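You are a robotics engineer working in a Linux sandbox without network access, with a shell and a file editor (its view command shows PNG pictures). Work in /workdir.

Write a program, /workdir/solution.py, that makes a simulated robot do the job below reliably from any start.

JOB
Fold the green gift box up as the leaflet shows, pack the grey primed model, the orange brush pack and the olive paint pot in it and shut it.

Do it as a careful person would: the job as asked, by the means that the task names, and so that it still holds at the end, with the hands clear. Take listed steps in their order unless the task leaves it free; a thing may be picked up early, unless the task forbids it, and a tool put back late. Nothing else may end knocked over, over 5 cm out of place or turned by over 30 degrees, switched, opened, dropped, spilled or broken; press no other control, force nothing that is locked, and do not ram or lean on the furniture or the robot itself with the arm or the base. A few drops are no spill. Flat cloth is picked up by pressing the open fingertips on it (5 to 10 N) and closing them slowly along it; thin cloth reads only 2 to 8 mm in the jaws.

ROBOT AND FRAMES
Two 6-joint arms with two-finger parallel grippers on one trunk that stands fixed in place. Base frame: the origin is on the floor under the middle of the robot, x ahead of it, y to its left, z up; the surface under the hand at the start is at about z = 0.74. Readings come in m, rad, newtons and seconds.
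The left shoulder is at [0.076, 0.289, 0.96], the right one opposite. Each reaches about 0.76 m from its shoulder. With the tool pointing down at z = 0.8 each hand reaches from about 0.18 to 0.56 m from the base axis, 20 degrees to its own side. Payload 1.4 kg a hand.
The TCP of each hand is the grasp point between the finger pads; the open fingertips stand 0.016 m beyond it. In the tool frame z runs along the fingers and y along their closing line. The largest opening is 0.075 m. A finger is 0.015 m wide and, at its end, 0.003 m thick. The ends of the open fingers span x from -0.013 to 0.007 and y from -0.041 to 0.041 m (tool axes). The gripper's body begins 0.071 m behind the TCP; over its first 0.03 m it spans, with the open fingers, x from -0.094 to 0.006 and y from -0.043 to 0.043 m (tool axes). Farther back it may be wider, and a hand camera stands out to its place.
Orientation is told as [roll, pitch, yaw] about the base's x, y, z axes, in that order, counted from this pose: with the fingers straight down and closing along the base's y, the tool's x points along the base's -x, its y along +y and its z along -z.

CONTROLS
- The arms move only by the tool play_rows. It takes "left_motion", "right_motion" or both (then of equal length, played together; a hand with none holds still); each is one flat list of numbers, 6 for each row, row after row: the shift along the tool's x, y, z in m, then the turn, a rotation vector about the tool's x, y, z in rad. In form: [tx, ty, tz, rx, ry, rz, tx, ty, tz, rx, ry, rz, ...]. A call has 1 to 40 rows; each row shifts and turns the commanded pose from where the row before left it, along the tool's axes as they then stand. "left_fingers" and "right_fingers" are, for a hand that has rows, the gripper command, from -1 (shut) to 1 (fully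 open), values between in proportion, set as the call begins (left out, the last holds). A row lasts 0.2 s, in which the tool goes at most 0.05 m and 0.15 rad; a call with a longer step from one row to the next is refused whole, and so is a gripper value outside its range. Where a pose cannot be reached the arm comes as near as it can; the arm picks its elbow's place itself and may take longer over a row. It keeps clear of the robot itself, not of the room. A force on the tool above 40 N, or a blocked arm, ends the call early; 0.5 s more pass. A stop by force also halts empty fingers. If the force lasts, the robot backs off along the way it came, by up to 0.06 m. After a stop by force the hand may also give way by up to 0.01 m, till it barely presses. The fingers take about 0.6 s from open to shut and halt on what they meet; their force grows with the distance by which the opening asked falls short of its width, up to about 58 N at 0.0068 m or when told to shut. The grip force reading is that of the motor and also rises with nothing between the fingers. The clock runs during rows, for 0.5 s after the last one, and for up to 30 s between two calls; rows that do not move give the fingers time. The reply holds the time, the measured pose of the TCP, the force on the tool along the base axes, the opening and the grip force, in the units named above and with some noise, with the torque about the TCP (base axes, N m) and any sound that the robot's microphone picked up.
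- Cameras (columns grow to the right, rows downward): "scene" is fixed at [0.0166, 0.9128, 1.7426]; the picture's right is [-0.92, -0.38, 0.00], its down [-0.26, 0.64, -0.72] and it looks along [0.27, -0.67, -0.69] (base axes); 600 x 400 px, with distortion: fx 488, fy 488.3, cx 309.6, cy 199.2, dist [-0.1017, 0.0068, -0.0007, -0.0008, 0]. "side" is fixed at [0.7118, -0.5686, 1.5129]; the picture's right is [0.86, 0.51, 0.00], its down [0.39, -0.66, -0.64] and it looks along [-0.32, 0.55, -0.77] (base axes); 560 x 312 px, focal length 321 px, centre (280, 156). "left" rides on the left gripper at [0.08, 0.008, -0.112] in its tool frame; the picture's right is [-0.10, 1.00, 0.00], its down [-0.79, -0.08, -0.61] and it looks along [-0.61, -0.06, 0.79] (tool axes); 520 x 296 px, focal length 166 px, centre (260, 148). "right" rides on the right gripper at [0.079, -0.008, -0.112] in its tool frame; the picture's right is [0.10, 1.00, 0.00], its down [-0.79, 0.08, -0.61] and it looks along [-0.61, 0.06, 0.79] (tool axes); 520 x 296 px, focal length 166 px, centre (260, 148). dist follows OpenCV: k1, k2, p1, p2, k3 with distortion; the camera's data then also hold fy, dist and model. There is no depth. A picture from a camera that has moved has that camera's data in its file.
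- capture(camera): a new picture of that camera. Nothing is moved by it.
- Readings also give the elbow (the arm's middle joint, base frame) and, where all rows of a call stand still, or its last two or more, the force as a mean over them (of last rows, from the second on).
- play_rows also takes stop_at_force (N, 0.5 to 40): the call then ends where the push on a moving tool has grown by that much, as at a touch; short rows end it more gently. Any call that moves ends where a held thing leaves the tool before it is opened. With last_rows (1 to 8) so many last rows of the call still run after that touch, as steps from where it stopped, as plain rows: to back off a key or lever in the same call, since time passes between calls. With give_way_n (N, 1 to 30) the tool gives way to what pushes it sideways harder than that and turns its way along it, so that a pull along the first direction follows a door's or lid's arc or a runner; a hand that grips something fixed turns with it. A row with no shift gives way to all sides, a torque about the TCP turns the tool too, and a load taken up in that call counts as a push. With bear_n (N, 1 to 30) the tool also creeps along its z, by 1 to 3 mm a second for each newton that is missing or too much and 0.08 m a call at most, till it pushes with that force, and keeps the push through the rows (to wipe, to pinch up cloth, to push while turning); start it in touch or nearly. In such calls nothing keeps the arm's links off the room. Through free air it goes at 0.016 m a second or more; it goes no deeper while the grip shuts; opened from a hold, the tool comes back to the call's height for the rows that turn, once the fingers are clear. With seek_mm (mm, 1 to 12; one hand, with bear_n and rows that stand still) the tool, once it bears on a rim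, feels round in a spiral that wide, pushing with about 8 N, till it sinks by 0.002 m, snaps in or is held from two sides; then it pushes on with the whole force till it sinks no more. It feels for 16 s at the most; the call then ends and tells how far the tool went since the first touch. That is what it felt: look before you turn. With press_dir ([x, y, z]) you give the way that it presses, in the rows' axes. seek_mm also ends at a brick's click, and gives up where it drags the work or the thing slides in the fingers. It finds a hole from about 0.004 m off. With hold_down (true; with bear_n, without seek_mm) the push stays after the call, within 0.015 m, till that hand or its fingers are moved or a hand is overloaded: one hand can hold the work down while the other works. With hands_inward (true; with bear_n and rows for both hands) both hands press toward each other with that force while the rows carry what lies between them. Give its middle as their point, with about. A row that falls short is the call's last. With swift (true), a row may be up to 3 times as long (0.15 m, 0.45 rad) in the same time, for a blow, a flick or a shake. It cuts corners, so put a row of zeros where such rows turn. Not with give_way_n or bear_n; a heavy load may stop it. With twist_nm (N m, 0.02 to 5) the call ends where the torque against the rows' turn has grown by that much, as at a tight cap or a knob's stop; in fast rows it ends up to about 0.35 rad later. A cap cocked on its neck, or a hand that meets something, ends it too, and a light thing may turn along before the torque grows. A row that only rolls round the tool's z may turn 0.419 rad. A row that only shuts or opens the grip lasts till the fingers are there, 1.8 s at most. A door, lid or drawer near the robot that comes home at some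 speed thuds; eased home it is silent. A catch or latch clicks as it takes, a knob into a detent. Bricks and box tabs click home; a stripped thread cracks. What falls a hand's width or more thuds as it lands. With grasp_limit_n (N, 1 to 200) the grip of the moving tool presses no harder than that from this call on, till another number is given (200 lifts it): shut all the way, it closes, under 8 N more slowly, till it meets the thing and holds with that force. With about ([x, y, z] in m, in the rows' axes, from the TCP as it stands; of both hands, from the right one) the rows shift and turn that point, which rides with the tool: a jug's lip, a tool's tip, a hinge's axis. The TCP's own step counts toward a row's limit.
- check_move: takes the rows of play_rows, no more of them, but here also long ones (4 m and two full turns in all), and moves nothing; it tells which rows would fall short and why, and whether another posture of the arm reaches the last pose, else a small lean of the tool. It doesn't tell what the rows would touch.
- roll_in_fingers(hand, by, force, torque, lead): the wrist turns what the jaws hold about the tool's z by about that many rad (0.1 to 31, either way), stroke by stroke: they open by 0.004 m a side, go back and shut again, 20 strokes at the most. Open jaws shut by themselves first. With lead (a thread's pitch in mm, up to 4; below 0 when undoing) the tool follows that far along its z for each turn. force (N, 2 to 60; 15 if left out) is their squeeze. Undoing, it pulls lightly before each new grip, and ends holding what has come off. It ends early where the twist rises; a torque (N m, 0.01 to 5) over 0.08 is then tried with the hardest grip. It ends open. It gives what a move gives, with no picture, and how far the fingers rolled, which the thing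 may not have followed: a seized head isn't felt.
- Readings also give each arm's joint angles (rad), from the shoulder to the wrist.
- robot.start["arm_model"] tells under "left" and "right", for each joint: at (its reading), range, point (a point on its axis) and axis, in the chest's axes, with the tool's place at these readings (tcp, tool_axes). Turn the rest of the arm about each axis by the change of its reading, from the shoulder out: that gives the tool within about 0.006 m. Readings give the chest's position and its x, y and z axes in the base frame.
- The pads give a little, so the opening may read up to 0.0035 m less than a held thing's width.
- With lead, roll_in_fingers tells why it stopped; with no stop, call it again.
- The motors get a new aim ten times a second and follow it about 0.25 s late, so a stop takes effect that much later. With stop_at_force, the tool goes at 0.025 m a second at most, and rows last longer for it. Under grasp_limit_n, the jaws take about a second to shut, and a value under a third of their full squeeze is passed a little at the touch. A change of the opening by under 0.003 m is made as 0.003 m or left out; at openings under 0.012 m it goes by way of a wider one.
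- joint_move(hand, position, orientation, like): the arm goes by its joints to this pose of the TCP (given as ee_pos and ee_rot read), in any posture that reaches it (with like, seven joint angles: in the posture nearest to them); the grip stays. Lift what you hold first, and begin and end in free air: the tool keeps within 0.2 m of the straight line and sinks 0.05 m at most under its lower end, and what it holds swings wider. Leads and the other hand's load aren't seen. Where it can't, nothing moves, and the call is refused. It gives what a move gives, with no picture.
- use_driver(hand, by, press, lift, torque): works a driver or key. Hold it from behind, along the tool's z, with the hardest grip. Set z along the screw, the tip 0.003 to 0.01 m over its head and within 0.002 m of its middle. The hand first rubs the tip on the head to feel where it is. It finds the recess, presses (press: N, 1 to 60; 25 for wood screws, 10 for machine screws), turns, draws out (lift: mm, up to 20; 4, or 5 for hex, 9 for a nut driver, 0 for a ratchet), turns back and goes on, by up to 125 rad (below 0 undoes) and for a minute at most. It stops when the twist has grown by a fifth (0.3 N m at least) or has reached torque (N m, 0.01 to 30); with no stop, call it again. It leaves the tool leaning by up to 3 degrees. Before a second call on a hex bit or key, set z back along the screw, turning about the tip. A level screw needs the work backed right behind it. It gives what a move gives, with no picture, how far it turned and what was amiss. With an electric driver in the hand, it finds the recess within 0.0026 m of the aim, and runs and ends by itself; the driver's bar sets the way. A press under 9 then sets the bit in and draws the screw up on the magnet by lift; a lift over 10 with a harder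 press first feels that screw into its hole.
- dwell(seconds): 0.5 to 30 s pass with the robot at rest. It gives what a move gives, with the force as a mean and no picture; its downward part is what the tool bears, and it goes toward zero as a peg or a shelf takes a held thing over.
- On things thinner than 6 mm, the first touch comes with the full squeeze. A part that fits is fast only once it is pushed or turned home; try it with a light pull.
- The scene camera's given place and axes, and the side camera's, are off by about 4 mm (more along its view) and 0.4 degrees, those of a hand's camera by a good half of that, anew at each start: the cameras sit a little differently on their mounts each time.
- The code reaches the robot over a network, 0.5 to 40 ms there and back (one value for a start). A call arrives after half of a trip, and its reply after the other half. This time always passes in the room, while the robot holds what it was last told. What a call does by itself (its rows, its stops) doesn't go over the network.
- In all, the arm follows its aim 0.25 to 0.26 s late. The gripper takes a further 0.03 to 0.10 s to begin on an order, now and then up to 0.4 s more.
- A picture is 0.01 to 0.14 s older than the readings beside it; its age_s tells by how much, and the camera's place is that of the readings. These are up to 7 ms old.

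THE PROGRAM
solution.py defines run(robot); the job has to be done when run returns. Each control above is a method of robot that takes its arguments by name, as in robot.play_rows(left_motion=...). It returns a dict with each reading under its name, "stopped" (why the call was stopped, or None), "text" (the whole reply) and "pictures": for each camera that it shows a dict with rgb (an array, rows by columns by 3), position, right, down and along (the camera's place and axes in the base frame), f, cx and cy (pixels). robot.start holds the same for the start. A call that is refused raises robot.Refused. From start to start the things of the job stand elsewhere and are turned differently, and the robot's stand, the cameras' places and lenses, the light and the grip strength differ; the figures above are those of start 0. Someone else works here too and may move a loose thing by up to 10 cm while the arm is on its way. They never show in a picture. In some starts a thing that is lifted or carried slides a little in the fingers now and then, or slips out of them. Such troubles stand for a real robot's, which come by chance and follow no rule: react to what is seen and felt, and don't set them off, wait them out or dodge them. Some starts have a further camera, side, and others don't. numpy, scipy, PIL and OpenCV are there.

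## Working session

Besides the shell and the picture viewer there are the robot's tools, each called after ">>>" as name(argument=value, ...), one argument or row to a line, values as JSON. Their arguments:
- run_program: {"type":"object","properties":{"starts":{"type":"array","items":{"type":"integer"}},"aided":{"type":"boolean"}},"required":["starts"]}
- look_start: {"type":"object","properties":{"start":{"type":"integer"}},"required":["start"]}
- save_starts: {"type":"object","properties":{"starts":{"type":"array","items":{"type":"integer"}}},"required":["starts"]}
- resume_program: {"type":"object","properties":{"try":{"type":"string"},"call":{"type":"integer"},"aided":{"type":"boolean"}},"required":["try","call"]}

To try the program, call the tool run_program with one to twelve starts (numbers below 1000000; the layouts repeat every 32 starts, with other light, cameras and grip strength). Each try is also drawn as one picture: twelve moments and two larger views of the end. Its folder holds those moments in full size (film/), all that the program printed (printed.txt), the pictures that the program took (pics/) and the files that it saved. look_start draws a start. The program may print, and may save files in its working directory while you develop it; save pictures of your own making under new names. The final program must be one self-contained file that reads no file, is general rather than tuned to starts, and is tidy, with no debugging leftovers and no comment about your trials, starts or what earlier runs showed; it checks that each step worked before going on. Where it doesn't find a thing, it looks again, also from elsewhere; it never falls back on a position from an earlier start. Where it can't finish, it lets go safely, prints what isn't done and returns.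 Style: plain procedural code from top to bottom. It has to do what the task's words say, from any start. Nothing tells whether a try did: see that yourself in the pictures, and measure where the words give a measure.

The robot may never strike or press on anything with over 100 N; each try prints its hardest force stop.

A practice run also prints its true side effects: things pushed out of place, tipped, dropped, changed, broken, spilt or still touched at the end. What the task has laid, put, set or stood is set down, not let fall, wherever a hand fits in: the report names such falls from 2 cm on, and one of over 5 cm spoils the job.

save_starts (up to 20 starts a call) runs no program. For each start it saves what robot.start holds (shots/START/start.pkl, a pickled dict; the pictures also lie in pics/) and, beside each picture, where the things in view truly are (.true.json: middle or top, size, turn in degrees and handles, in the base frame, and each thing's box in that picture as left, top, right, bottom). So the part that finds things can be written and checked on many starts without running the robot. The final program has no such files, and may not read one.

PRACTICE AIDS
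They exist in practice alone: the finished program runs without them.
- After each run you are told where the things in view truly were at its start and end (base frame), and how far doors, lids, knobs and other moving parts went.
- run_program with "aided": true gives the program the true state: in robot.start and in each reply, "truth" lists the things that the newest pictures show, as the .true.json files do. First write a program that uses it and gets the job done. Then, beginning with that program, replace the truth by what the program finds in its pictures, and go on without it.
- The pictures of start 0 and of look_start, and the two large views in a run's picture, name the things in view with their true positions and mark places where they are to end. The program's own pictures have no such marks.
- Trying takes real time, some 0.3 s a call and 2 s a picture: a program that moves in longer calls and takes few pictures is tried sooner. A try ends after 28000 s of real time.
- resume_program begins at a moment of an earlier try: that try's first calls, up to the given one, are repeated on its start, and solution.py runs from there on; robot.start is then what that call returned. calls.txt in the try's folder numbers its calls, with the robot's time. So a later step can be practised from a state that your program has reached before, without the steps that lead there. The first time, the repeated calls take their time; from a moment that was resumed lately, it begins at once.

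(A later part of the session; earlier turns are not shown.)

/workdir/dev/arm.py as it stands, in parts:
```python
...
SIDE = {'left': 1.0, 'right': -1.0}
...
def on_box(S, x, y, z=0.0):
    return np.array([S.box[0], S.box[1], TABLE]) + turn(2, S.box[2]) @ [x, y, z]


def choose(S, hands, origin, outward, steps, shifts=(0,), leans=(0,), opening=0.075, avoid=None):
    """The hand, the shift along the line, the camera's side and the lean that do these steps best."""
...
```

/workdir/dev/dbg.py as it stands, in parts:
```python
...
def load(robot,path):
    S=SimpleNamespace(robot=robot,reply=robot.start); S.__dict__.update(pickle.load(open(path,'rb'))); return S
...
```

View /workdir/runs/040_start22/film.png

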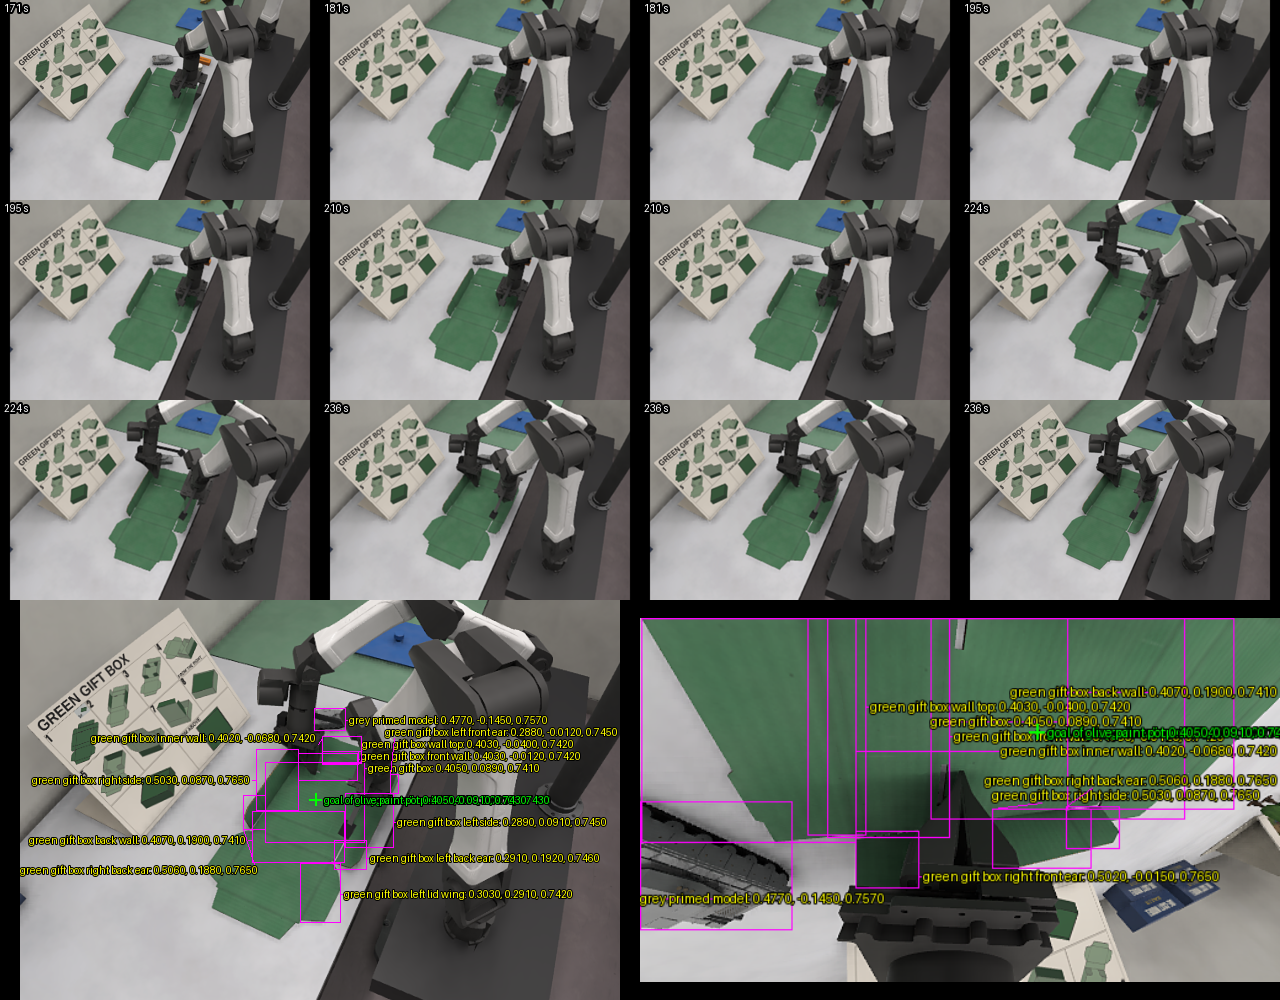

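```bash
cd /workdir; cat tmp/study.py; cat tmp/ortho3.py | head -40; ls tmp shots/22 shots/22/pics; python3 -c "
import json;d=json.load(open('shots/22/pics/000_scene.true.json'));print(type(d)); print([t['name'] for t in (d if isinstance(d,list) else d['things'])])"
```

```text
exec(open('dev/arm.py').read()); exec(open('dev/ops.py').read())
S=SimpleNamespace(offset={h:np.zeros(6) for h in SIDE})
def ops():
    y=S.box[2]; o={}; sh=(-55,-25,0,25,55); HB=('left','right')
    for n,s in (('near',-1),('far',1)):
        org=on_box(S,0.092*s,0); u=y+(s<0)*np.pi
        o[n+'P']=choose(S,HB,org,u,pinch_steps(49,16),sh)
        o[n+'WP']=choose(S,HB,on_box(S,0.087*s,0.21),u,pinch_steps(40,16),(-20,0,20))
    o['IWP']=choose(S,HB,on_box(S,0,-0.13),y-np.pi/2,pinch_steps(49,16),sh)
    o['FLP']=choose(S,HB,on_box(S,0,0.26),y+np.pi/2,pinch_steps(49,16),sh)
    return o
for yaw in (-35,-15,0,15,30,45):
  print('yaw',yaw)
  for x in (0.34,0.37,0.40,0.43,0.46):
    s=''
    for y in (0.0,0.1,0.2,0.3):
        S.box=np.array([x,y,np.radians(yaw)]); o=ops()
        s+=' | '+''.join('%s%s'%(w.hand[0],'-' if w.score<0 else '#' if w.score>=0.999 else int(w.score*10)) for w in o.values())
    print(x,s)
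print(list(o))
import sys; sys.path.insert(0,'dev')
exec(open('dev/base.py').read()); exec(open('dev/vis.py').read())
import json
def load_truth(s):
    T={}
    for c in ('scene','side','left','right'):
        try: d=json.load(open(f'shots/{s}/pics/000_{c}.true.json'))
        except: continue
        L=[v for v in d.values() if isinstance(v,list)][0] if isinstance(d,dict) else d
        for t in L: T[t['name']]=t
    return T
if __name__=='__main__':
  tiles=[]; res=0.0035
  xs=np.arange(1.0,0.0,-res); ys=np.arange(0.85,-0.55,-res); X,Y=np.meshgrid(xs,ys,indexing='ij'); P=np.stack([X,Y,0*X+0.74],-1)
  for s in range(int(sys.argv[1]),int(sys.argv[2])):
    st=pickle.load(open(f'shots/{s}/start.pkl','rb')); ims=[]
    for cam in ('side','scene'):
        c=st['pictures'][cam]; p,R=cam_pose(c); ims.append(sample(c['rgb'],project(c,(P-p)@R)))
    im=np.where((ims[0].astype(int).sum(-1)>ims[1].astype(int).sum(-1)*0.7)[...,None],ims[0],ims[1]).copy()
    px=lambda x,y:(int((0.85-y)/res),int((1.0-x)/res))
    for y in (0.3,-0.3): cv2.circle(im,px(0.06,y),int(0.43/res),(255,0,0),1); cv2.circle(im,px(0.06,y),3,(255,255,0),-1)
    b=load_truth(s)['green gift box']; cv2.putText(im,f"{s}: {b['centre'][0]:.2f} {b['centre'][1]:.2f} {b['yaw']:.0f}",(5,15),0,0.5,(255,255,0),2)
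    tiles.append(im)
  rows=[np.hstack(tiles[i:i+4]) for i in range(0,len(tiles),4)]
  cv2.imwrite('tmp/a.png',np.vstack(rows)[...,::-1])
shots/22:
pics
start.pkl

shots/22/pics:
000_left.json
000_left.png
000_left.true.json
000_right.json
000_right.png
000_right.true.json
000_scene.json
000_scene.png
000_scene.true.json
000_side.json
000_side.png
000_side.true.json

tmp:
a.png
b.png
cal.pkl
cal.py
cal2.py
cal3.py
dry
fitcol.py
fitcol2.py
geo.py
k.py
kp.py
ortho.py
ortho2.png
ortho3.py
ortho_raw.png
probe.pkl
probe2.pkl
reach.py
s0_left.png
s0_right.png
s0_scene.png
s0_side.png
scenes0.png
scenes1.png
study.py
<class 'dict'>
['green gift box', 'grey primed model', 'green gift box inside', 'orange brush pack', 'olive paint pot', 'green gift box left side', 'green gift box left back ear', 'green gift box back wall', 'green gift box inner wall', 'green gift box wall top', 'green gift box left front ear', 'green gift box front wall', 'green gift box left lid wing', 'green gift box lid', 'green gift box right side', 'green gift box right back ear']
```

```bash
cd /workdir; cat dev/vis.py; cat dev/cal.py
```

```text
TOP=0.0028
HALF=np.array([(0,-178),(33,-178),(34,-181),(66,-181),(67,-178),(85,-178),(88,-132),(88,-126),(91,-126),(91,-74),(94,-74),(94,-132),(127,-132),(138,-112),(138,-74),(139.5,-74),(139.5,74),(138,74),(138,111),(127,131),(94,131),(94,76),(90,76),(90,126),(87,126),(87,133),(97,137),(108,148),(118,163),(126,177),(126,247),(87,261),(87,269),(82,269),(70,309),(0,309)])*1e-3
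def outline_samples(step=0.005):
    P=[];N=[];I=[]
    for i,(a,b) in enumerate(zip(HALF[:-1],HALF[1:])):
        L=np.linalg.norm(b-a)
        if L<0.008 or (0.089<a[0]<0.095 and abs(a[0]-b[0])<1e-4): continue
        d=(b-a)/L
        for s in np.linspace(0.003,L-0.003,max(1,int(L/step))):
            for m in (1,-1): P.append((a+d*s)*[m,1]); N.append([m*d[1],-d[0]]); I.append(i)
    return np.array(P),np.array(N),np.array(I)
def cam_pose(c): 
    R=np.array([c['right'],c['down'],c['along']],float).T; U,_,V=np.linalg.svd(R)
    return np.array(c['position'],float),U@V
def project(c,Pc):
    z=np.maximum(Pc[...,2],1e-3); x=Pc[...,0]/z; y=Pc[...,1]/z
    if 'dist' in c:
        k1,k2,p1,p2,k3=c['dist']; r=np.minimum(x*x+y*y,1.5); g=1+k1*r+k2*r*r+k3*r**3
        x,y=x*g+2*p1*x*y+p2*(r+2*x*x), y*g+p1*(r+2*y*y)+2*p2*x*y
    return np.stack([c['f']*x+c['cx']-0.5,c.get('fy',c['f'])*y+c['cy']-0.5],-1)
def sample(im,uv): return cv2.remap(im,uv[...,0].astype(np.float32),uv[...,1].astype(np.float32),cv2.INTER_LINEAR,borderMode=cv2.BORDER_CONSTANT,borderValue=0)
def layers(c):
    im=c['rgb'].astype(np.float32); sm=cv2.GaussianBlur(im,(0,0),0.8)
    green=(sm[...,1]-np.maximum(sm[...,0],sm[...,2]))/(sm[...,1]+15)
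    return green,np.ascontiguousarray(0.5*(im[...,0]+im[...,2]))
def find_edges(c,lay,A,Bq,reach):
    green,lum=lay; a=project(c,A); t=project(c,Bq[0])-a; t/=np.linalg.norm(t,axis=1,keepdims=True)+1e-9
    n=np.c_[t[:,1],-t[:,0]]; n*=np.sign(np.sum(n*(project(c,Bq[1])-a),1))[:,None]
    s=np.arange(-reach-4,reach+4.1,0.5); uv=a[:,None]+n[:,None]*s[None,:,None]
    G=sample(green,uv); Lm=sample(lum,uv); k=np.arange(8,len(s)-8)
    grad=(Lm[:,k+2]-Lm[:,k-2])/(Lm[:,k+5]+20)
    ok=(np.maximum(G[:,k-5],G[:,k-8])>0.13)&(G[:,k+6]<0.09)&(Lm[:,k+5]>1.35*Lm[:,k-5])
    sc=grad*ok*(1-0.3*np.abs(s[k])/reach); j=sc.argmax(1); r=np.arange(len(a)); good=(sc[r,j]>0.15)&(A[:,2]>0.03)
    j=k[j]; lo=np.min([Lm[r,j-d] for d in (2,3,4,5)],0); hi=Lm[r,j+5]
    w=np.clip((np.stack([Lm[r,j+d] for d in range(-3,4)],1)-lo[:,None])/(hi-lo+1e-6)[:,None],0,1)
    off=s[j]+0.5*(3.5-w.sum(1))
    return a+n*off[:,None],n,good
def fit_flat(c,p,R,reaches=(30,20,12,7,4,3,2,2)):
    """p,R: camera in the box frame"""
    P,N,I=outline_samples(); lay=layers(c)
    for reach in reaches:
        z=np.where(np.sum((p[:2]-P)*N,1)>0,0.0,TOP); X=np.c_[P,z]
        f=lambda X,p=p,R=R:(X-p)@R
        q,n,good=find_edges(c,lay,f(X),(f(X+np.c_[-N[:,1],N[:,0],0*z]*1e-3),f(X+np.c_[N,0*z]*1e-3)),reach)
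        if good.sum()<12: return None
        for it in range(4):
            res=lambda d:np.sum((project(c,(X[good]-p-d[:3])@(Rot.from_rotvec(d[3:]).as_matrix()@R))-q[good])*n[good],1)
            r=res(np.zeros(6)); J=np.stack([(res(np.eye(6)[i]*1e-5)-r)/1e-5 for i in range(6)],1)
            w=1/(1+(r/max(0.4,reach/4))**2)**2; H=J.T@(J*w[:,None])+np.diag([1e3]*3+[30]*3)*reach
            d=-np.linalg.solve(H,J.T@(w*r)); p=p+d[:3]; R=Rot.from_rotvec(d[3:]).as_matrix()@R
    return dict(p=p,R=R,n=int((np.abs(r)<1).sum()),rms=float(np.sqrt(np.sum(w*r*r)/w.sum())),H=H,r=r,I=I[good],q=q[good],X=X[good],nn=n[good])
from scipy.optimize import least_squares
TABLE=0.74
FLEX=np.array([0,0.0008,0.0012,0.010,0.008,0])
def grav(h,t):
    p,R,P,A=chain(h,t)
    C=np.array([(P[1]+P[2])/2,(P[2]+P[3])/2,(P[3]+P[4])/2,P[4]+R[:,2]*0.02,P[4]+R[:,2]*0.085]); m=np.array([1.47,0.98,0.47,0.4,0.5])*9.81
    g=np.zeros(6)
    for j in range(1,6):
        d=m[j-1:]@(C[j-1:]-P[j]); g[j]=d[0]*A[j][1]-d[1]*A[j][0]
    return g
def to_true(B,h,p,R):
    t=ik(h,p,R)[0]; return fk(h,t+B.off[h]+FLEX*grav(h,t))
def to_read(B,h,p,R):
    t=ik(h,p,R)[0]-B.off[h]; return fk(h,t-FLEX*grav(h,t))
def true_now(B,h): return to_true(B,h,*read_pose(B.last,h))
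def truth(r):
    d={t['name'].replace('green gift box','').strip() or 'box':t for t in r.get('truth',[])}; return d
def solve_cal(B,obs,box):
    def res(x):
        o=[]; Rb=rz(x[2]); pb=np.array([x[0],x[1],TABLE])
        for a in obs:
            k=3 if a['h']=='left' else 15
            p,R=fk(a['h'],a['t']+x[k:k+6]); pc=p+R@(a['m'][0]+x[k+6:k+9]); Rc=R@Rot.from_rotvec(x[k+9:k+12]).as_matrix()@a['m'][1]
            o.append(a['W']@np.r_[Rb.T@(pc-pb)-a['p'],Rot.from_matrix(Rb.T@Rc@a['R'].T).as_rotvec()])
        pr=np.array([0.035]*6+[0.002]*3+[0.004]*3)
        return np.r_[np.ravel(o),x[3:15]/pr,x[15:]/pr]
    r=least_squares(res,np.r_[box,np.zeros(24)],loss='soft_l1',x_scale=0.01); x=r.x
    B.off={'left':x[3:9],'right':x[15:21]}; B.mount={'left':x[9:15],'right':x[21:27]}; B.box=x[:3]
    print('cal',x[:3],np.degrees(x[2]).round(1),'L',np.degrees(x[3:9]).round(1),(x[9:12]*1e3).round(1),'R',np.degrees(x[15:21]).round(1),(x[21:24]*1e3).round(1),'cost',round(r.cost,1))
def observe_flat(B,h,box):
    c=cap(B,h,'cal')['pictures'][h]; p,R=read_pose(B.last,h); pc,Rc=cam_pose(c); Rb=rz(box[2]); pb=np.array([box[0],box[1],TABLE])
    f=fit_flat(c,Rb.T@(pc-pb),Rb.T@Rc)
    if f is None or f['n']<50: return None
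    t=ik(h,p,R)[0]; C=np.linalg.inv(f['H'])*0.5**2+np.diag([0.0008**2]*3+[0.003**2]*3)
    return dict(h=h,t=t+FLEX*grav(h,t),m=(R.T@(pc-p),R.T@Rc),p=f['p'],R=f['R'],W=np.linalg.cholesky(np.linalg.inv(C)).T)
def quick_cal(B):
    b=truth(B.robot.start)['box']; box=np.r_[b['centre'][:2],np.radians(b['yaw'])]; obs=[]; B.verbose=False
    for h,o in (('left','right'),('right','left')):
        s=SIDE[h]; go(B,**{o:([0.25,-0.36*s,0.96],rpy(0,0,0))})
        for d,a in (((-.04,.06,.15),(-.3,-.2,0)),((0,0,.08),(-.5,-.3,-1.2)),((.05,.02,.1),(-.4,-.5,0.3)),((-.08,0.02,.08),(-.2,0,0.6)),((-.03,0.08,.07),(-.6,0,-0.6))):
            if go(B,**{h:(np.array([box[0]+d[0],box[1]+d[1]*s-0.03*(s<0),TABLE+d[2]]),rpy(a[0]*s,a[1],a[2]*s))},still=2) is None: continue
            a=observe_flat(B,h,box)
            if a: obs.append(a)
        go(B,**{h:([0.28,0.28*s,0.92],rpy(0,0,0))})
    solve_cal(B,obs,box); B.verbose=True
def dump(B,name='state.pkl'): pickle.dump({k:v for k,v in B.__dict__.items() if k not in('robot','log','last')},open(name,'wb'))
def load(robot,path):
    B=start(robot); B.__dict__.update(pickle.load(open(path,'rb'))); return B
def bx(B,p): return rz(B.box[2])@np.array(p,float)+[B.box[0],B.box[1],TABLE]
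def unbx(B,p): return rz(B.box[2]).T@(np.array(p,float)-[B.box[0],B.box[1],TABLE])
def tool(z,x):
    z=np.array(z,float); z/=np.linalg.norm(z); x=np.array(x,float); x-=z*(x@z); x/=np.linalg.norm(x); return np.c_[x,np.cross(z,x),z]
def at(B,h,p,R,tip=(0,0,0.016)):
    """pose (read frame) that puts the tool point tip at box point p; R in the box frame"""
    Rw=rz(B.box[2])@R; return to_read(B,h,bx(B,p)-Rw@np.array(tip),Rw)
def tip_now(B,h,tip=(0,0,0.016)):
    p,R=true_now(B,h); return unbx(B,p+R@np.array(tip))
SHORT={'left side':'LS','right side':'RS','left front ear':'LF','right front ear':'RF','left back ear':'LB','right back ear':'RB','front wall':'FW','wall top':'WT','inner wall':'IW','back wall':'BW','lid':'LID','left lid wing':'LW','right lid wing':'RW','lid flap':'FL'}
def tr(B,*cams):
    d={}
    for c in cams or ('side',): d.update(truth(cap(B,c,'tr')))
    s=' '.join(f"{v}={d[k]['now']:.0f}" for k,v in SHORT.items() if k in d and abs(d[k]['now'])>0.5)
    if 'box' in d:
        c=np.r_[unbx(B,d['box']['centre'])*1e3,d['box']['yaw'],d['box'].get('tilt')].round()
        if np.abs(c-getattr(B,'shown',0)).max()>1.5: s+=f" box={c}"; B.shown=c
    return s
def mv(B,h,p,R,tip=(0,0,0.016),f=None,look=None,tag='',**kw):
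    if f is not None: kw[h+'_fingers']=f
    B.verbose=False; r=go(B,**{h:at(B,h,p,R,tip)},**kw)
    if r is None: return
    ex={k:v for k,v in r.items() if 'reach' in k or 'sound' in k or 'hear' in k}
    print(f"{tag} {h[0]} cmd={(np.array(p)*1e3).round(1)} tip={(tip_now(B,h,tip)*1e3).round(1)} F={(rz(B.box[2]).T@r[h+'_contact_force']).round(0)} w={r[h+'_gripper_width']*1e3:.0f}",r['stopped'] or '',ex or '',tr(B,*look) if look else '')
    return r
def path(B,h,W,tip=(0,0,0.016),v=0.004,w=0.1,still=0,look=None,tag='',f=None,**kw):
    """W: list of (p,R) in the box frame, played in as few calls as may be"""
    rows=[]; cur=B.cmd[h]
    for p,R in W:
        nxt=at(B,h,p,R,tip)
        if ik(h,*nxt)[1]<0.01: print('UNREACHABLE',tag,p,ik(h,*nxt)[0]); break
        n=max(1,int(np.ceil(np.linalg.norm(nxt[0]-cur[0])/v)),int(np.ceil(Rot.from_matrix(cur[1].T@nxt[1]).magnitude()/w)))
        rows+=rows_to(*cur,*nxt,n); cur=nxt
    rows+=[0.0]*6*still; B.cmd[h]=cur
    if f is not None: kw[h+'_fingers']=f
    for i in range(0,len(rows),240): r=B.robot.play_rows(**{h+'_motion':rows[i:i+240]},**kw); B.last=r
    ex={k:v for k,v in r.items() if 'reach' in k or 'sound' in k or 'hear' in k}
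    print(f"{tag} {h[0]} cmd={(np.array(p)*1e3).round()} tip={(tip_now(B,h,tip)*1e3).round(1)} F={(rz(B.box[2]).T@r[h+'_contact_force']).round(0)} w={r[h+'_gripper_width']*1e3:.0f}",r['stopped'] or '',ex or '',tr(B,*look) if look else '')
    return r
def relocate(B,h):
    """flat blank seen from hand h where it stands"""
    c=cap(B,h,'loc')['pictures'][h]; p,R=read_pose(B.last,h); pc,Rc=cam_pose(c); mp,mR=R.T@(pc-p),R.T@Rc
    p,R=true_now(B,h); pc=p+R@(mp+B.mount[h][:3]); Rc=R@Rot.from_rotvec(B.mount[h][3:]).as_matrix()@mR
    f=fit_flat(c,unbx(B,pc),rz(B.box[2]).T@Rc); M=Rc@f['R'].T; yaw=np.arctan2(M[1,0]-M[0,1],M[0,0]+M[1,1]); o=pc-rz(yaw)@f['p']
    print('relocate',f['n'],(unbx(B,o)*1e3).round(1),np.degrees(yaw-B.box[2]).round(1)); B.box=np.r_[o[:2],yaw]
def joints(B,h):
    r=B.last; p,R=read_pose(r,h); t=ik(h,p,R)[0]; tc=ik(h,*B.cmd[h])[0]
    _,_,P,A=chain(h,t); F=np.array(r[h+'_contact_force']); T=np.array(r[h+'_wrist_torque'])
    return t,tc-t,np.array([A[j]@(np.cross(p-P[j],F)+T) for j in range(6)])
KP=np.array([80,80,80,10,10,10.]); FRIC=np.array([0.6,0.8,0.8,0.08,0.08,0.08])
def jac(h,t,pt):
    _,_,P,A=chain(h,t); return np.cross(A,pt-P),A
def cmd_for(B,h,p,R,tip,F=(0,0,0),T=(0,0,0)):
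    """tool point tip at box point p, pushing on the world with F, T (box frame)"""
    Rb=rz(B.box[2]); Rw=Rb@R; pw=bx(B,p); t,m=ik(h,pw-Rw@np.array(tip),Rw)
    Jv,Jw=jac(h,t,pw); tau=Jv@(Rb@np.array(F,float))+Jw@(Rb@np.array(T,float))
    t=t-B.off[h]-FLEX*(grav(h,t)-tau)+tau/KP
    return t,min(m,np.min(t-LO),np.min(HI-t))
def state(B,h,tip):
    t=ik(h,*read_pose(B.last,h))[0]; tau=KP*(ik(h,*B.cmd[h])[0]-t); p,R=fk(h,t+B.off[h]+FLEX*(grav(h,t)-tau)); pt=p+R@np.array(tip)
    Jv,_=jac(h,t+B.off[h],pt); F=np.linalg.lstsq(Jv/FRIC[:,None],tau/FRIC,rcond=None)[0]; Rb=rz(B.box[2])
    return unbx(B,pt),Rb.T@R,Rb.T@F
def play(B,look=None,tag='',v=0.01,w=0.1,still=0,**kw):
    """left=/right=: lists of (p,R,tip[,F[,T]]), of equal length"""
    H=[h for h in SIDE if h in kw]; W={h:kw.pop(h) for h in H}; rows={h:[] for h in H}; cur=dict(B.cmd)
    for i in range(len(W[H[0]])):
        nxt={}; n=1
        for h in H:
            t,m=cmd_for(B,h,*W[h][i])
            if m<0.005: print('UNREACHABLE',tag,h,W[h][i][0],t); raise SystemExit
            nxt[h]=fk(h,t); n=max(n,int(np.ceil(np.linalg.norm(nxt[h][0]-cur[h][0])/v)),int(np.ceil(Rot.from_matrix(cur[h][1].T@nxt[h][1]).magnitude()/w)))
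        for h in H: rows[h]+=rows_to(*cur[h],*nxt[h],n); cur[h]=nxt[h]
    for h in H: rows[h]+=[0.0]*6*still
    B.cmd=cur
    for i in range(0,len(rows[H[0]]),240):
        r=B.robot.play_rows(**{h+'_motion':rows[h][i:i+240] for h in H},**kw); B.last=r
        if r['stopped'] or any('reach' in k for k in r):
            print('STOP',r['stopped'],{k:v for k,v in r.items() if 'reach' in k})
            if getattr(B,'strict',True): raise SystemExit
    ex={k:str(v)[:90] for k,v in r.items() if 'reach' in k or 'sound' in k or 'hear' in k}; s=tag
    for h in H:
        p,R,F=state(B,h,W[h][-1][2]); e=np.degrees(Rot.from_matrix(R@W[h][-1][1].T).as_rotvec())
        s+=f" {h[0]} {(np.array(W[h][-1][0])*1e3).round().astype(int)} d={((p-W[h][-1][0])*1e3).round(1)} r={e.round().astype(int)} F={F.round(1)} w={r[h+'_gripper_width']*1e3:.1f} g={r[h+'_grasp_force']:.0f} o={np.linalg.norm(read_pose(r,h)[0]-B.cmd[h][0])*1e3:.0f}"
    print(s.replace('  ',' ').replace('[ ','['),r['stopped'] or '',ex or '',tr(B,*look) if look else '')
    return r
def fing(w): return float(np.clip(w/0.0375-1,-1,1))
HAND=np.array([(2,0,12,8,1),(4,6,-14,9,1),(6,20,-58,9,1),(-35,12,-25,12,1),(-78,22,-56,11,1),(-19,40,-88,10,2),(-80,31,-85,14,2),(-44,0,-115,28,0),(-43,0,-156,33,0),(8,0,-133,10,0),(42,0,-124,10,0),(90,0,-123,15,0)])
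def balls(h,t,w=0.075):
    p,R,P,_=chain(h,t); R3=rz(t[0])@ry(t[1]+t[2]); R4=R3@ry(t[3]); R5=R4@rz(t[4]); C=[];r=[]
    for x,y,z,q,k in HAND:
        for s in ((1,-1) if k else (1,)): C.append(p+R@[x*1e-3,s*(y*1e-3+(k==1)*w/2),z*1e-3]); r.append(q*1e-3)
    for o,M,v,q in ((P[4],R5,(0,0,-.005),.03),(P[4],R5,(0,0,.068),.036),(P[3],R4,(.015,0,.005),.05),(P[2],R3,(.22,0,.06),.044),(P[2],R3,(.16,0,.057),.038),(P[2],R3,(.1,0,.05),.04),(P[2],R3,(.04,0,.05),.06)):
        C.append(o+M@v); r.append(q)
    return np.array(C),np.array(r)
def gap(a,b): return (np.linalg.norm(a[0][:,None]-b[0][None],axis=-1)-a[1][:,None]-b[1][None]).min()
def body_gap(h,a):
    d=np.maximum([-.3,-.433,.797]-a[0],a[0]-[.163,.433,.87]); e=np.linalg.norm(np.maximum(d,0),axis=-1)+np.minimum(d.max(-1),0)
    return min((e-a[1]).min(),(np.linalg.norm(a[0][:-3]-[.07,.3*SIDE[h],.93],axis=1)-a[1][:-3]-0.07).min())
TIP=(-0.002,0,0.016)
def best_hold(B,h,spots,others,F=(0,0,-24),w=0.075):
    """others: waypoints of the working hand"""
    o='left' if h=='right' else 'right'; O=[]
    for q in others:
        O+=[balls(o,cmd_for(B,o,*q)[0],w),balls(o,cmd_for(B,o,*q[:3])[0],w)]
    O=(np.vstack([a[0] for a in O]),np.concatenate([a[1] for a in O])); best=(-9,)
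    for p in spots:
        for lean in (0,0.15,0.3,0.45,0.6):
            for az in np.arange(0,6.2,np.pi/4) if lean else (0,):
                for c in np.arange(0,6.2,np.pi/4):
                    R=tool((np.sin(lean)*np.cos(az),np.sin(lean)*np.sin(az),-np.cos(lean)),(np.cos(c),np.sin(c),0))
                    t1,m1=cmd_for(B,h,p,R,TIP,F); t0,m0=cmd_for(B,h,p,R,TIP); m2=cmd_for(B,h,np.array(p)+[0,0,0.07],R,TIP)[1]
                    if min(m0,m1,m2)<0.08: continue
                    off=np.linalg.norm(fk(h,t1)[0]-fk(h,t0)[0]); g=min(min(gap(b,O),body_gap(h,b)) for b in (balls(h,t1,0),balls(h,t0,0)))
                    s=min(g,0.03)-0.3*max(0,off-0.06)-0.01*lean-(off>0.11)
                    if s>best[0]: best=(s,p,R,g,off,lean)
    print('hold',best[1],best[2][:,2].round(2),best[2][:,0].round(2),np.round(best[3:],3)); return best[1:3]
EZ=np.array([0,0,1.])
def rad(a): return np.radians(a)
class Hinge:
    """o: point on the hinge, u: outward, c: where the hand's camera points"""
    def __init__(s,o,u,c):
        s.o=np.array(o,float); s.u=np.array(u,float); s.c=np.array(c,float); s.k=np.sign(s.R(0)[:,1]@s.u)
    def R(s,psi): return tool(np.sin(rad(psi))*s.u-np.cos(rad(psi))*EZ,s.c)
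    def P(s,a,z): return s.o*[1,1,0]+a*s.u+z*EZ
    def arc(s,th,r): return s.P(r*np.cos(rad(th)),0.003+r*np.sin(rad(th)))
    def V(s,a,z): return a*s.u+z*EZ
    def inner(s,w): return (-0.002,-s.k*(w/2+0.001),0.016)
    def outer(s,w,d=0): return (-0.002,s.k*w/2,0.016-d)
def pinch(B,h,G,look,edge=0.05,N=24,top=19):
    xi=edge-0.0705; z=0.0045
    P=lambda psi,w,n=N:(G.P(xi,z),G.R(psi),G.inner(w),(0,0,-n)); fg=h+'_fingers'
    play(B,**{h:[(G.P(xi,0.05),G.R(-2.5),G.inner(0.075))],fg:1},v=0.04,still=1)
    play(B,**{h:[P(-2.5,0.075,0),P(-2.5,0.075)]},v=0.02)
    play(B,**{h:[P(-2.5,0.07)],fg:-1},grasp_limit_n=12,still=4)
    w=B.last[h+'_gripper_width']
    play(B,**{h:[P(a,w) for a,w in zip(np.linspace(-2.5,top,7)[1:],np.linspace(w,w-0.004,7)[1:])]},v=0.02,look=look,tag='tilt')
    play(B,**{h:[P(top,0.075,15),P(top,0.075,0),(G.P(xi,0.04),G.R(0),G.inner(0.075))],fg:1},v=0.02,look=look)
```

```bash
cd /workdir; cat > tmp/study2.py <<'EOF'
exec(open('dev/arm.py').read())
S=SimpleNamespace(offset={h:np.zeros(6) for h in SIDE})
def carry(th,L,tilt,Q,P,f=20):
    c,s=np.cos(np.radians(th)),np.sin(np.radians(th))
    return (L*c,0,2+L*s,tilt,f,-Q*c-P*s,0,-Q*s+P*c)
import sys
Q=float(sys.argv[1]); sx=int(sys.argv[2]); LM=int(sys.argv[3])
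for hand in SIDE:
 for yaw in (-20,0,20):
  print(hand,'yaw',yaw)
  for x in (0.30,0.33,0.36,0.39,0.42,0.45):
    s=''
    for y in (-0.05,0.0,0.05,0.1,0.15,0.2,0.25,0.3):
        S.box=np.array([x,y,np.radians(yaw)]); r='   .   '
        for tilt in (-30,-20,-10,-3,3,10,17):
            st=[(56,0,40,tilt,20),(56,0,2,tilt,20,0,0,-4),carry(0,48,tilt,Q,0),carry(15,48,tilt,Q,3),carry(45,48,tilt,Q-2,4)]
            w=choose(S,(hand,),on_box(S,0.0914*sx,0),S.box[2]+(sx<0)*np.pi,st,(-30,0,30),range(-LM,LM+1,10),0.04)
            if w.score>0.4: r='%3d/%3d'%(tilt,np.degrees(w.lean).round()); break
        s+=' '+r
    print(x,s)
EOF
python3 tmp/study2.py 10 1 40
```

```text
left yaw -20
0.3  -10/-30 -20/-40 -20/-40 -20/-40 -20/-40 -10/  0 -20/ 20 -30/ 40
0.33   -3/-30 -10/-30 -10/-20 -10/-10 -10/  0 -10/  0 -20/ 40 -20/ 20
0.36    3/-30  -3/-30 -10/-40 -10/-40 -10/-20 -10/  0 -10/  0 -20/ 30
0.39   10/-20  10/  0   3/  0  -3/-10  -3/  0  -3/  0 -10/ 20 -20/ 40
0.42   17/-20  17/  0  10/  0   3/  0   3/  0  -3/ 10 -10/ 40 -10/ 20
0.45     .       .     17/  0  10/  0  10/  0   3/  0  -3/ 20 -10/ 40
left yaw 0
0.3  -30/-40 -30/-40 -30/-30 -30/-30 -30/-40 -30/-40 -20/-20 -20/  0
0.33  -20/-40 -30/-40 -30/-40 -30/-40 -30/-40 -20/-30 -20/-40 -10/  0
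0.36  -10/-40 -20/-30 -20/-30 -20/-30 -20/-40 -20/-40 -10/  0 -10/  0
0.39   -3/-40 -20/-40 -20/-40 -20/-40 -20/-40 -10/-20 -10/-30  -3/  0
0.42    3/-40 -10/-40 -10/-40 -10/-40 -10/-40 -10/-40  -3/  0  -3/  0
0.45    3/-30  -3/-40  -3/-40  -3/-40   3/  0   3/  0   3/  0   3/  0
left yaw 20
0.3  -30/-20 -30/-20 -30/-20 -30/-20 -30/-20 -30/-20 -30/-30 -30/-40
0.33  -30/-30 -30/-20 -30/-30 -30/-30 -30/-20 -30/-30 -30/-40 -20/-20
0.36  -30/-30 -30/-30 -30/-30 -30/-40 -30/-30 -30/-40 -30/-40 -20/-30
0.39  -30/-40 -30/-40 -30/-40 -30/-40 -30/-40 -30/-40 -20/-30 -20/-40
0.42  -20/-40 -20/-40 -20/-40 -30/-40 -30/-40 -20/-30 -20/-40 -10/-20
0.45  -10/-40 -10/-40 -20/-40 -30/-40 -20/-40 -20/-40 -10/-30 -10/-40
right yaw -20
0.3  -30/ 20 -30/ 20 -30/ 20 -30/ 20 -30/ 30 -30/ 40 -30/ 40 -10/ 40
0.33  -30/ 30 -30/ 20 -30/ 30 -30/ 30 -30/ 40 -30/ 40 -20/ 40   3/ 40
0.36  -30/ 30 -30/ 30 -30/ 30 -30/ 40 -30/ 40 -20/ 40 -10/ 40  17/ 40
0.39  -30/ 40 -30/ 40 -30/ 40 -30/ 40 -20/ 40 -10/ 40   3/ 40    .   
0.42  -20/ 40 -20/ 40 -20/ 40 -20/ 40 -10/ 40  -3/ 40  17/ 40    .   
0.45  -20/ 40 -10/ 40 -10/ 40 -10/ 40  -3/ 40  10/ 40    .       .   
right yaw 0
0.3  -30/ 30 -30/ 40 -30/ 40 -20/ 40 -20/ 40 -10/ 40   3/ 40    .   
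0.33  -30/ 40 -30/ 40 -20/ 40 -10/ 40 -10/ 40  -3/ 40  10/ 40    .   
0.36  -20/ 30 -20/ 30 -10/ 40 -10/ 40  -3/ 40  10/ 40    .       .   
0.39  -20/ 40 -20/ 40  -3/ 40  -3/ 40   3/ 40  17/ 40    .       .   
0.42  -10/ 40 -10/ 40   3/ 40  10/ 40  17/ 40    .       .       .   
0.45   -3/ 40  -3/ 40   3/ 30  17/ 40    .       .       .       .   
right yaw 20
0.3  -20/ 40 -20/ 40 -10/ 30 -10/ 40  -3/ 40  17/ 40    .       .   
0.33  -10/ 20 -10/ 30  -3/ 30  -3/ 40  10/ 30    .       .       .   
0.36  -10/ 40  -3/ 30   3/ 30  10/ 30  17/ 30    .       .       .   
0.39    3/  0  10/  0  10/ 20  17/ 20    .       .       .       .   
0.42   10/  0  17/  0  17/ 20    .       .       .       .       .   
0.45   17/  0    .       .       .       .       .       .       .   
```

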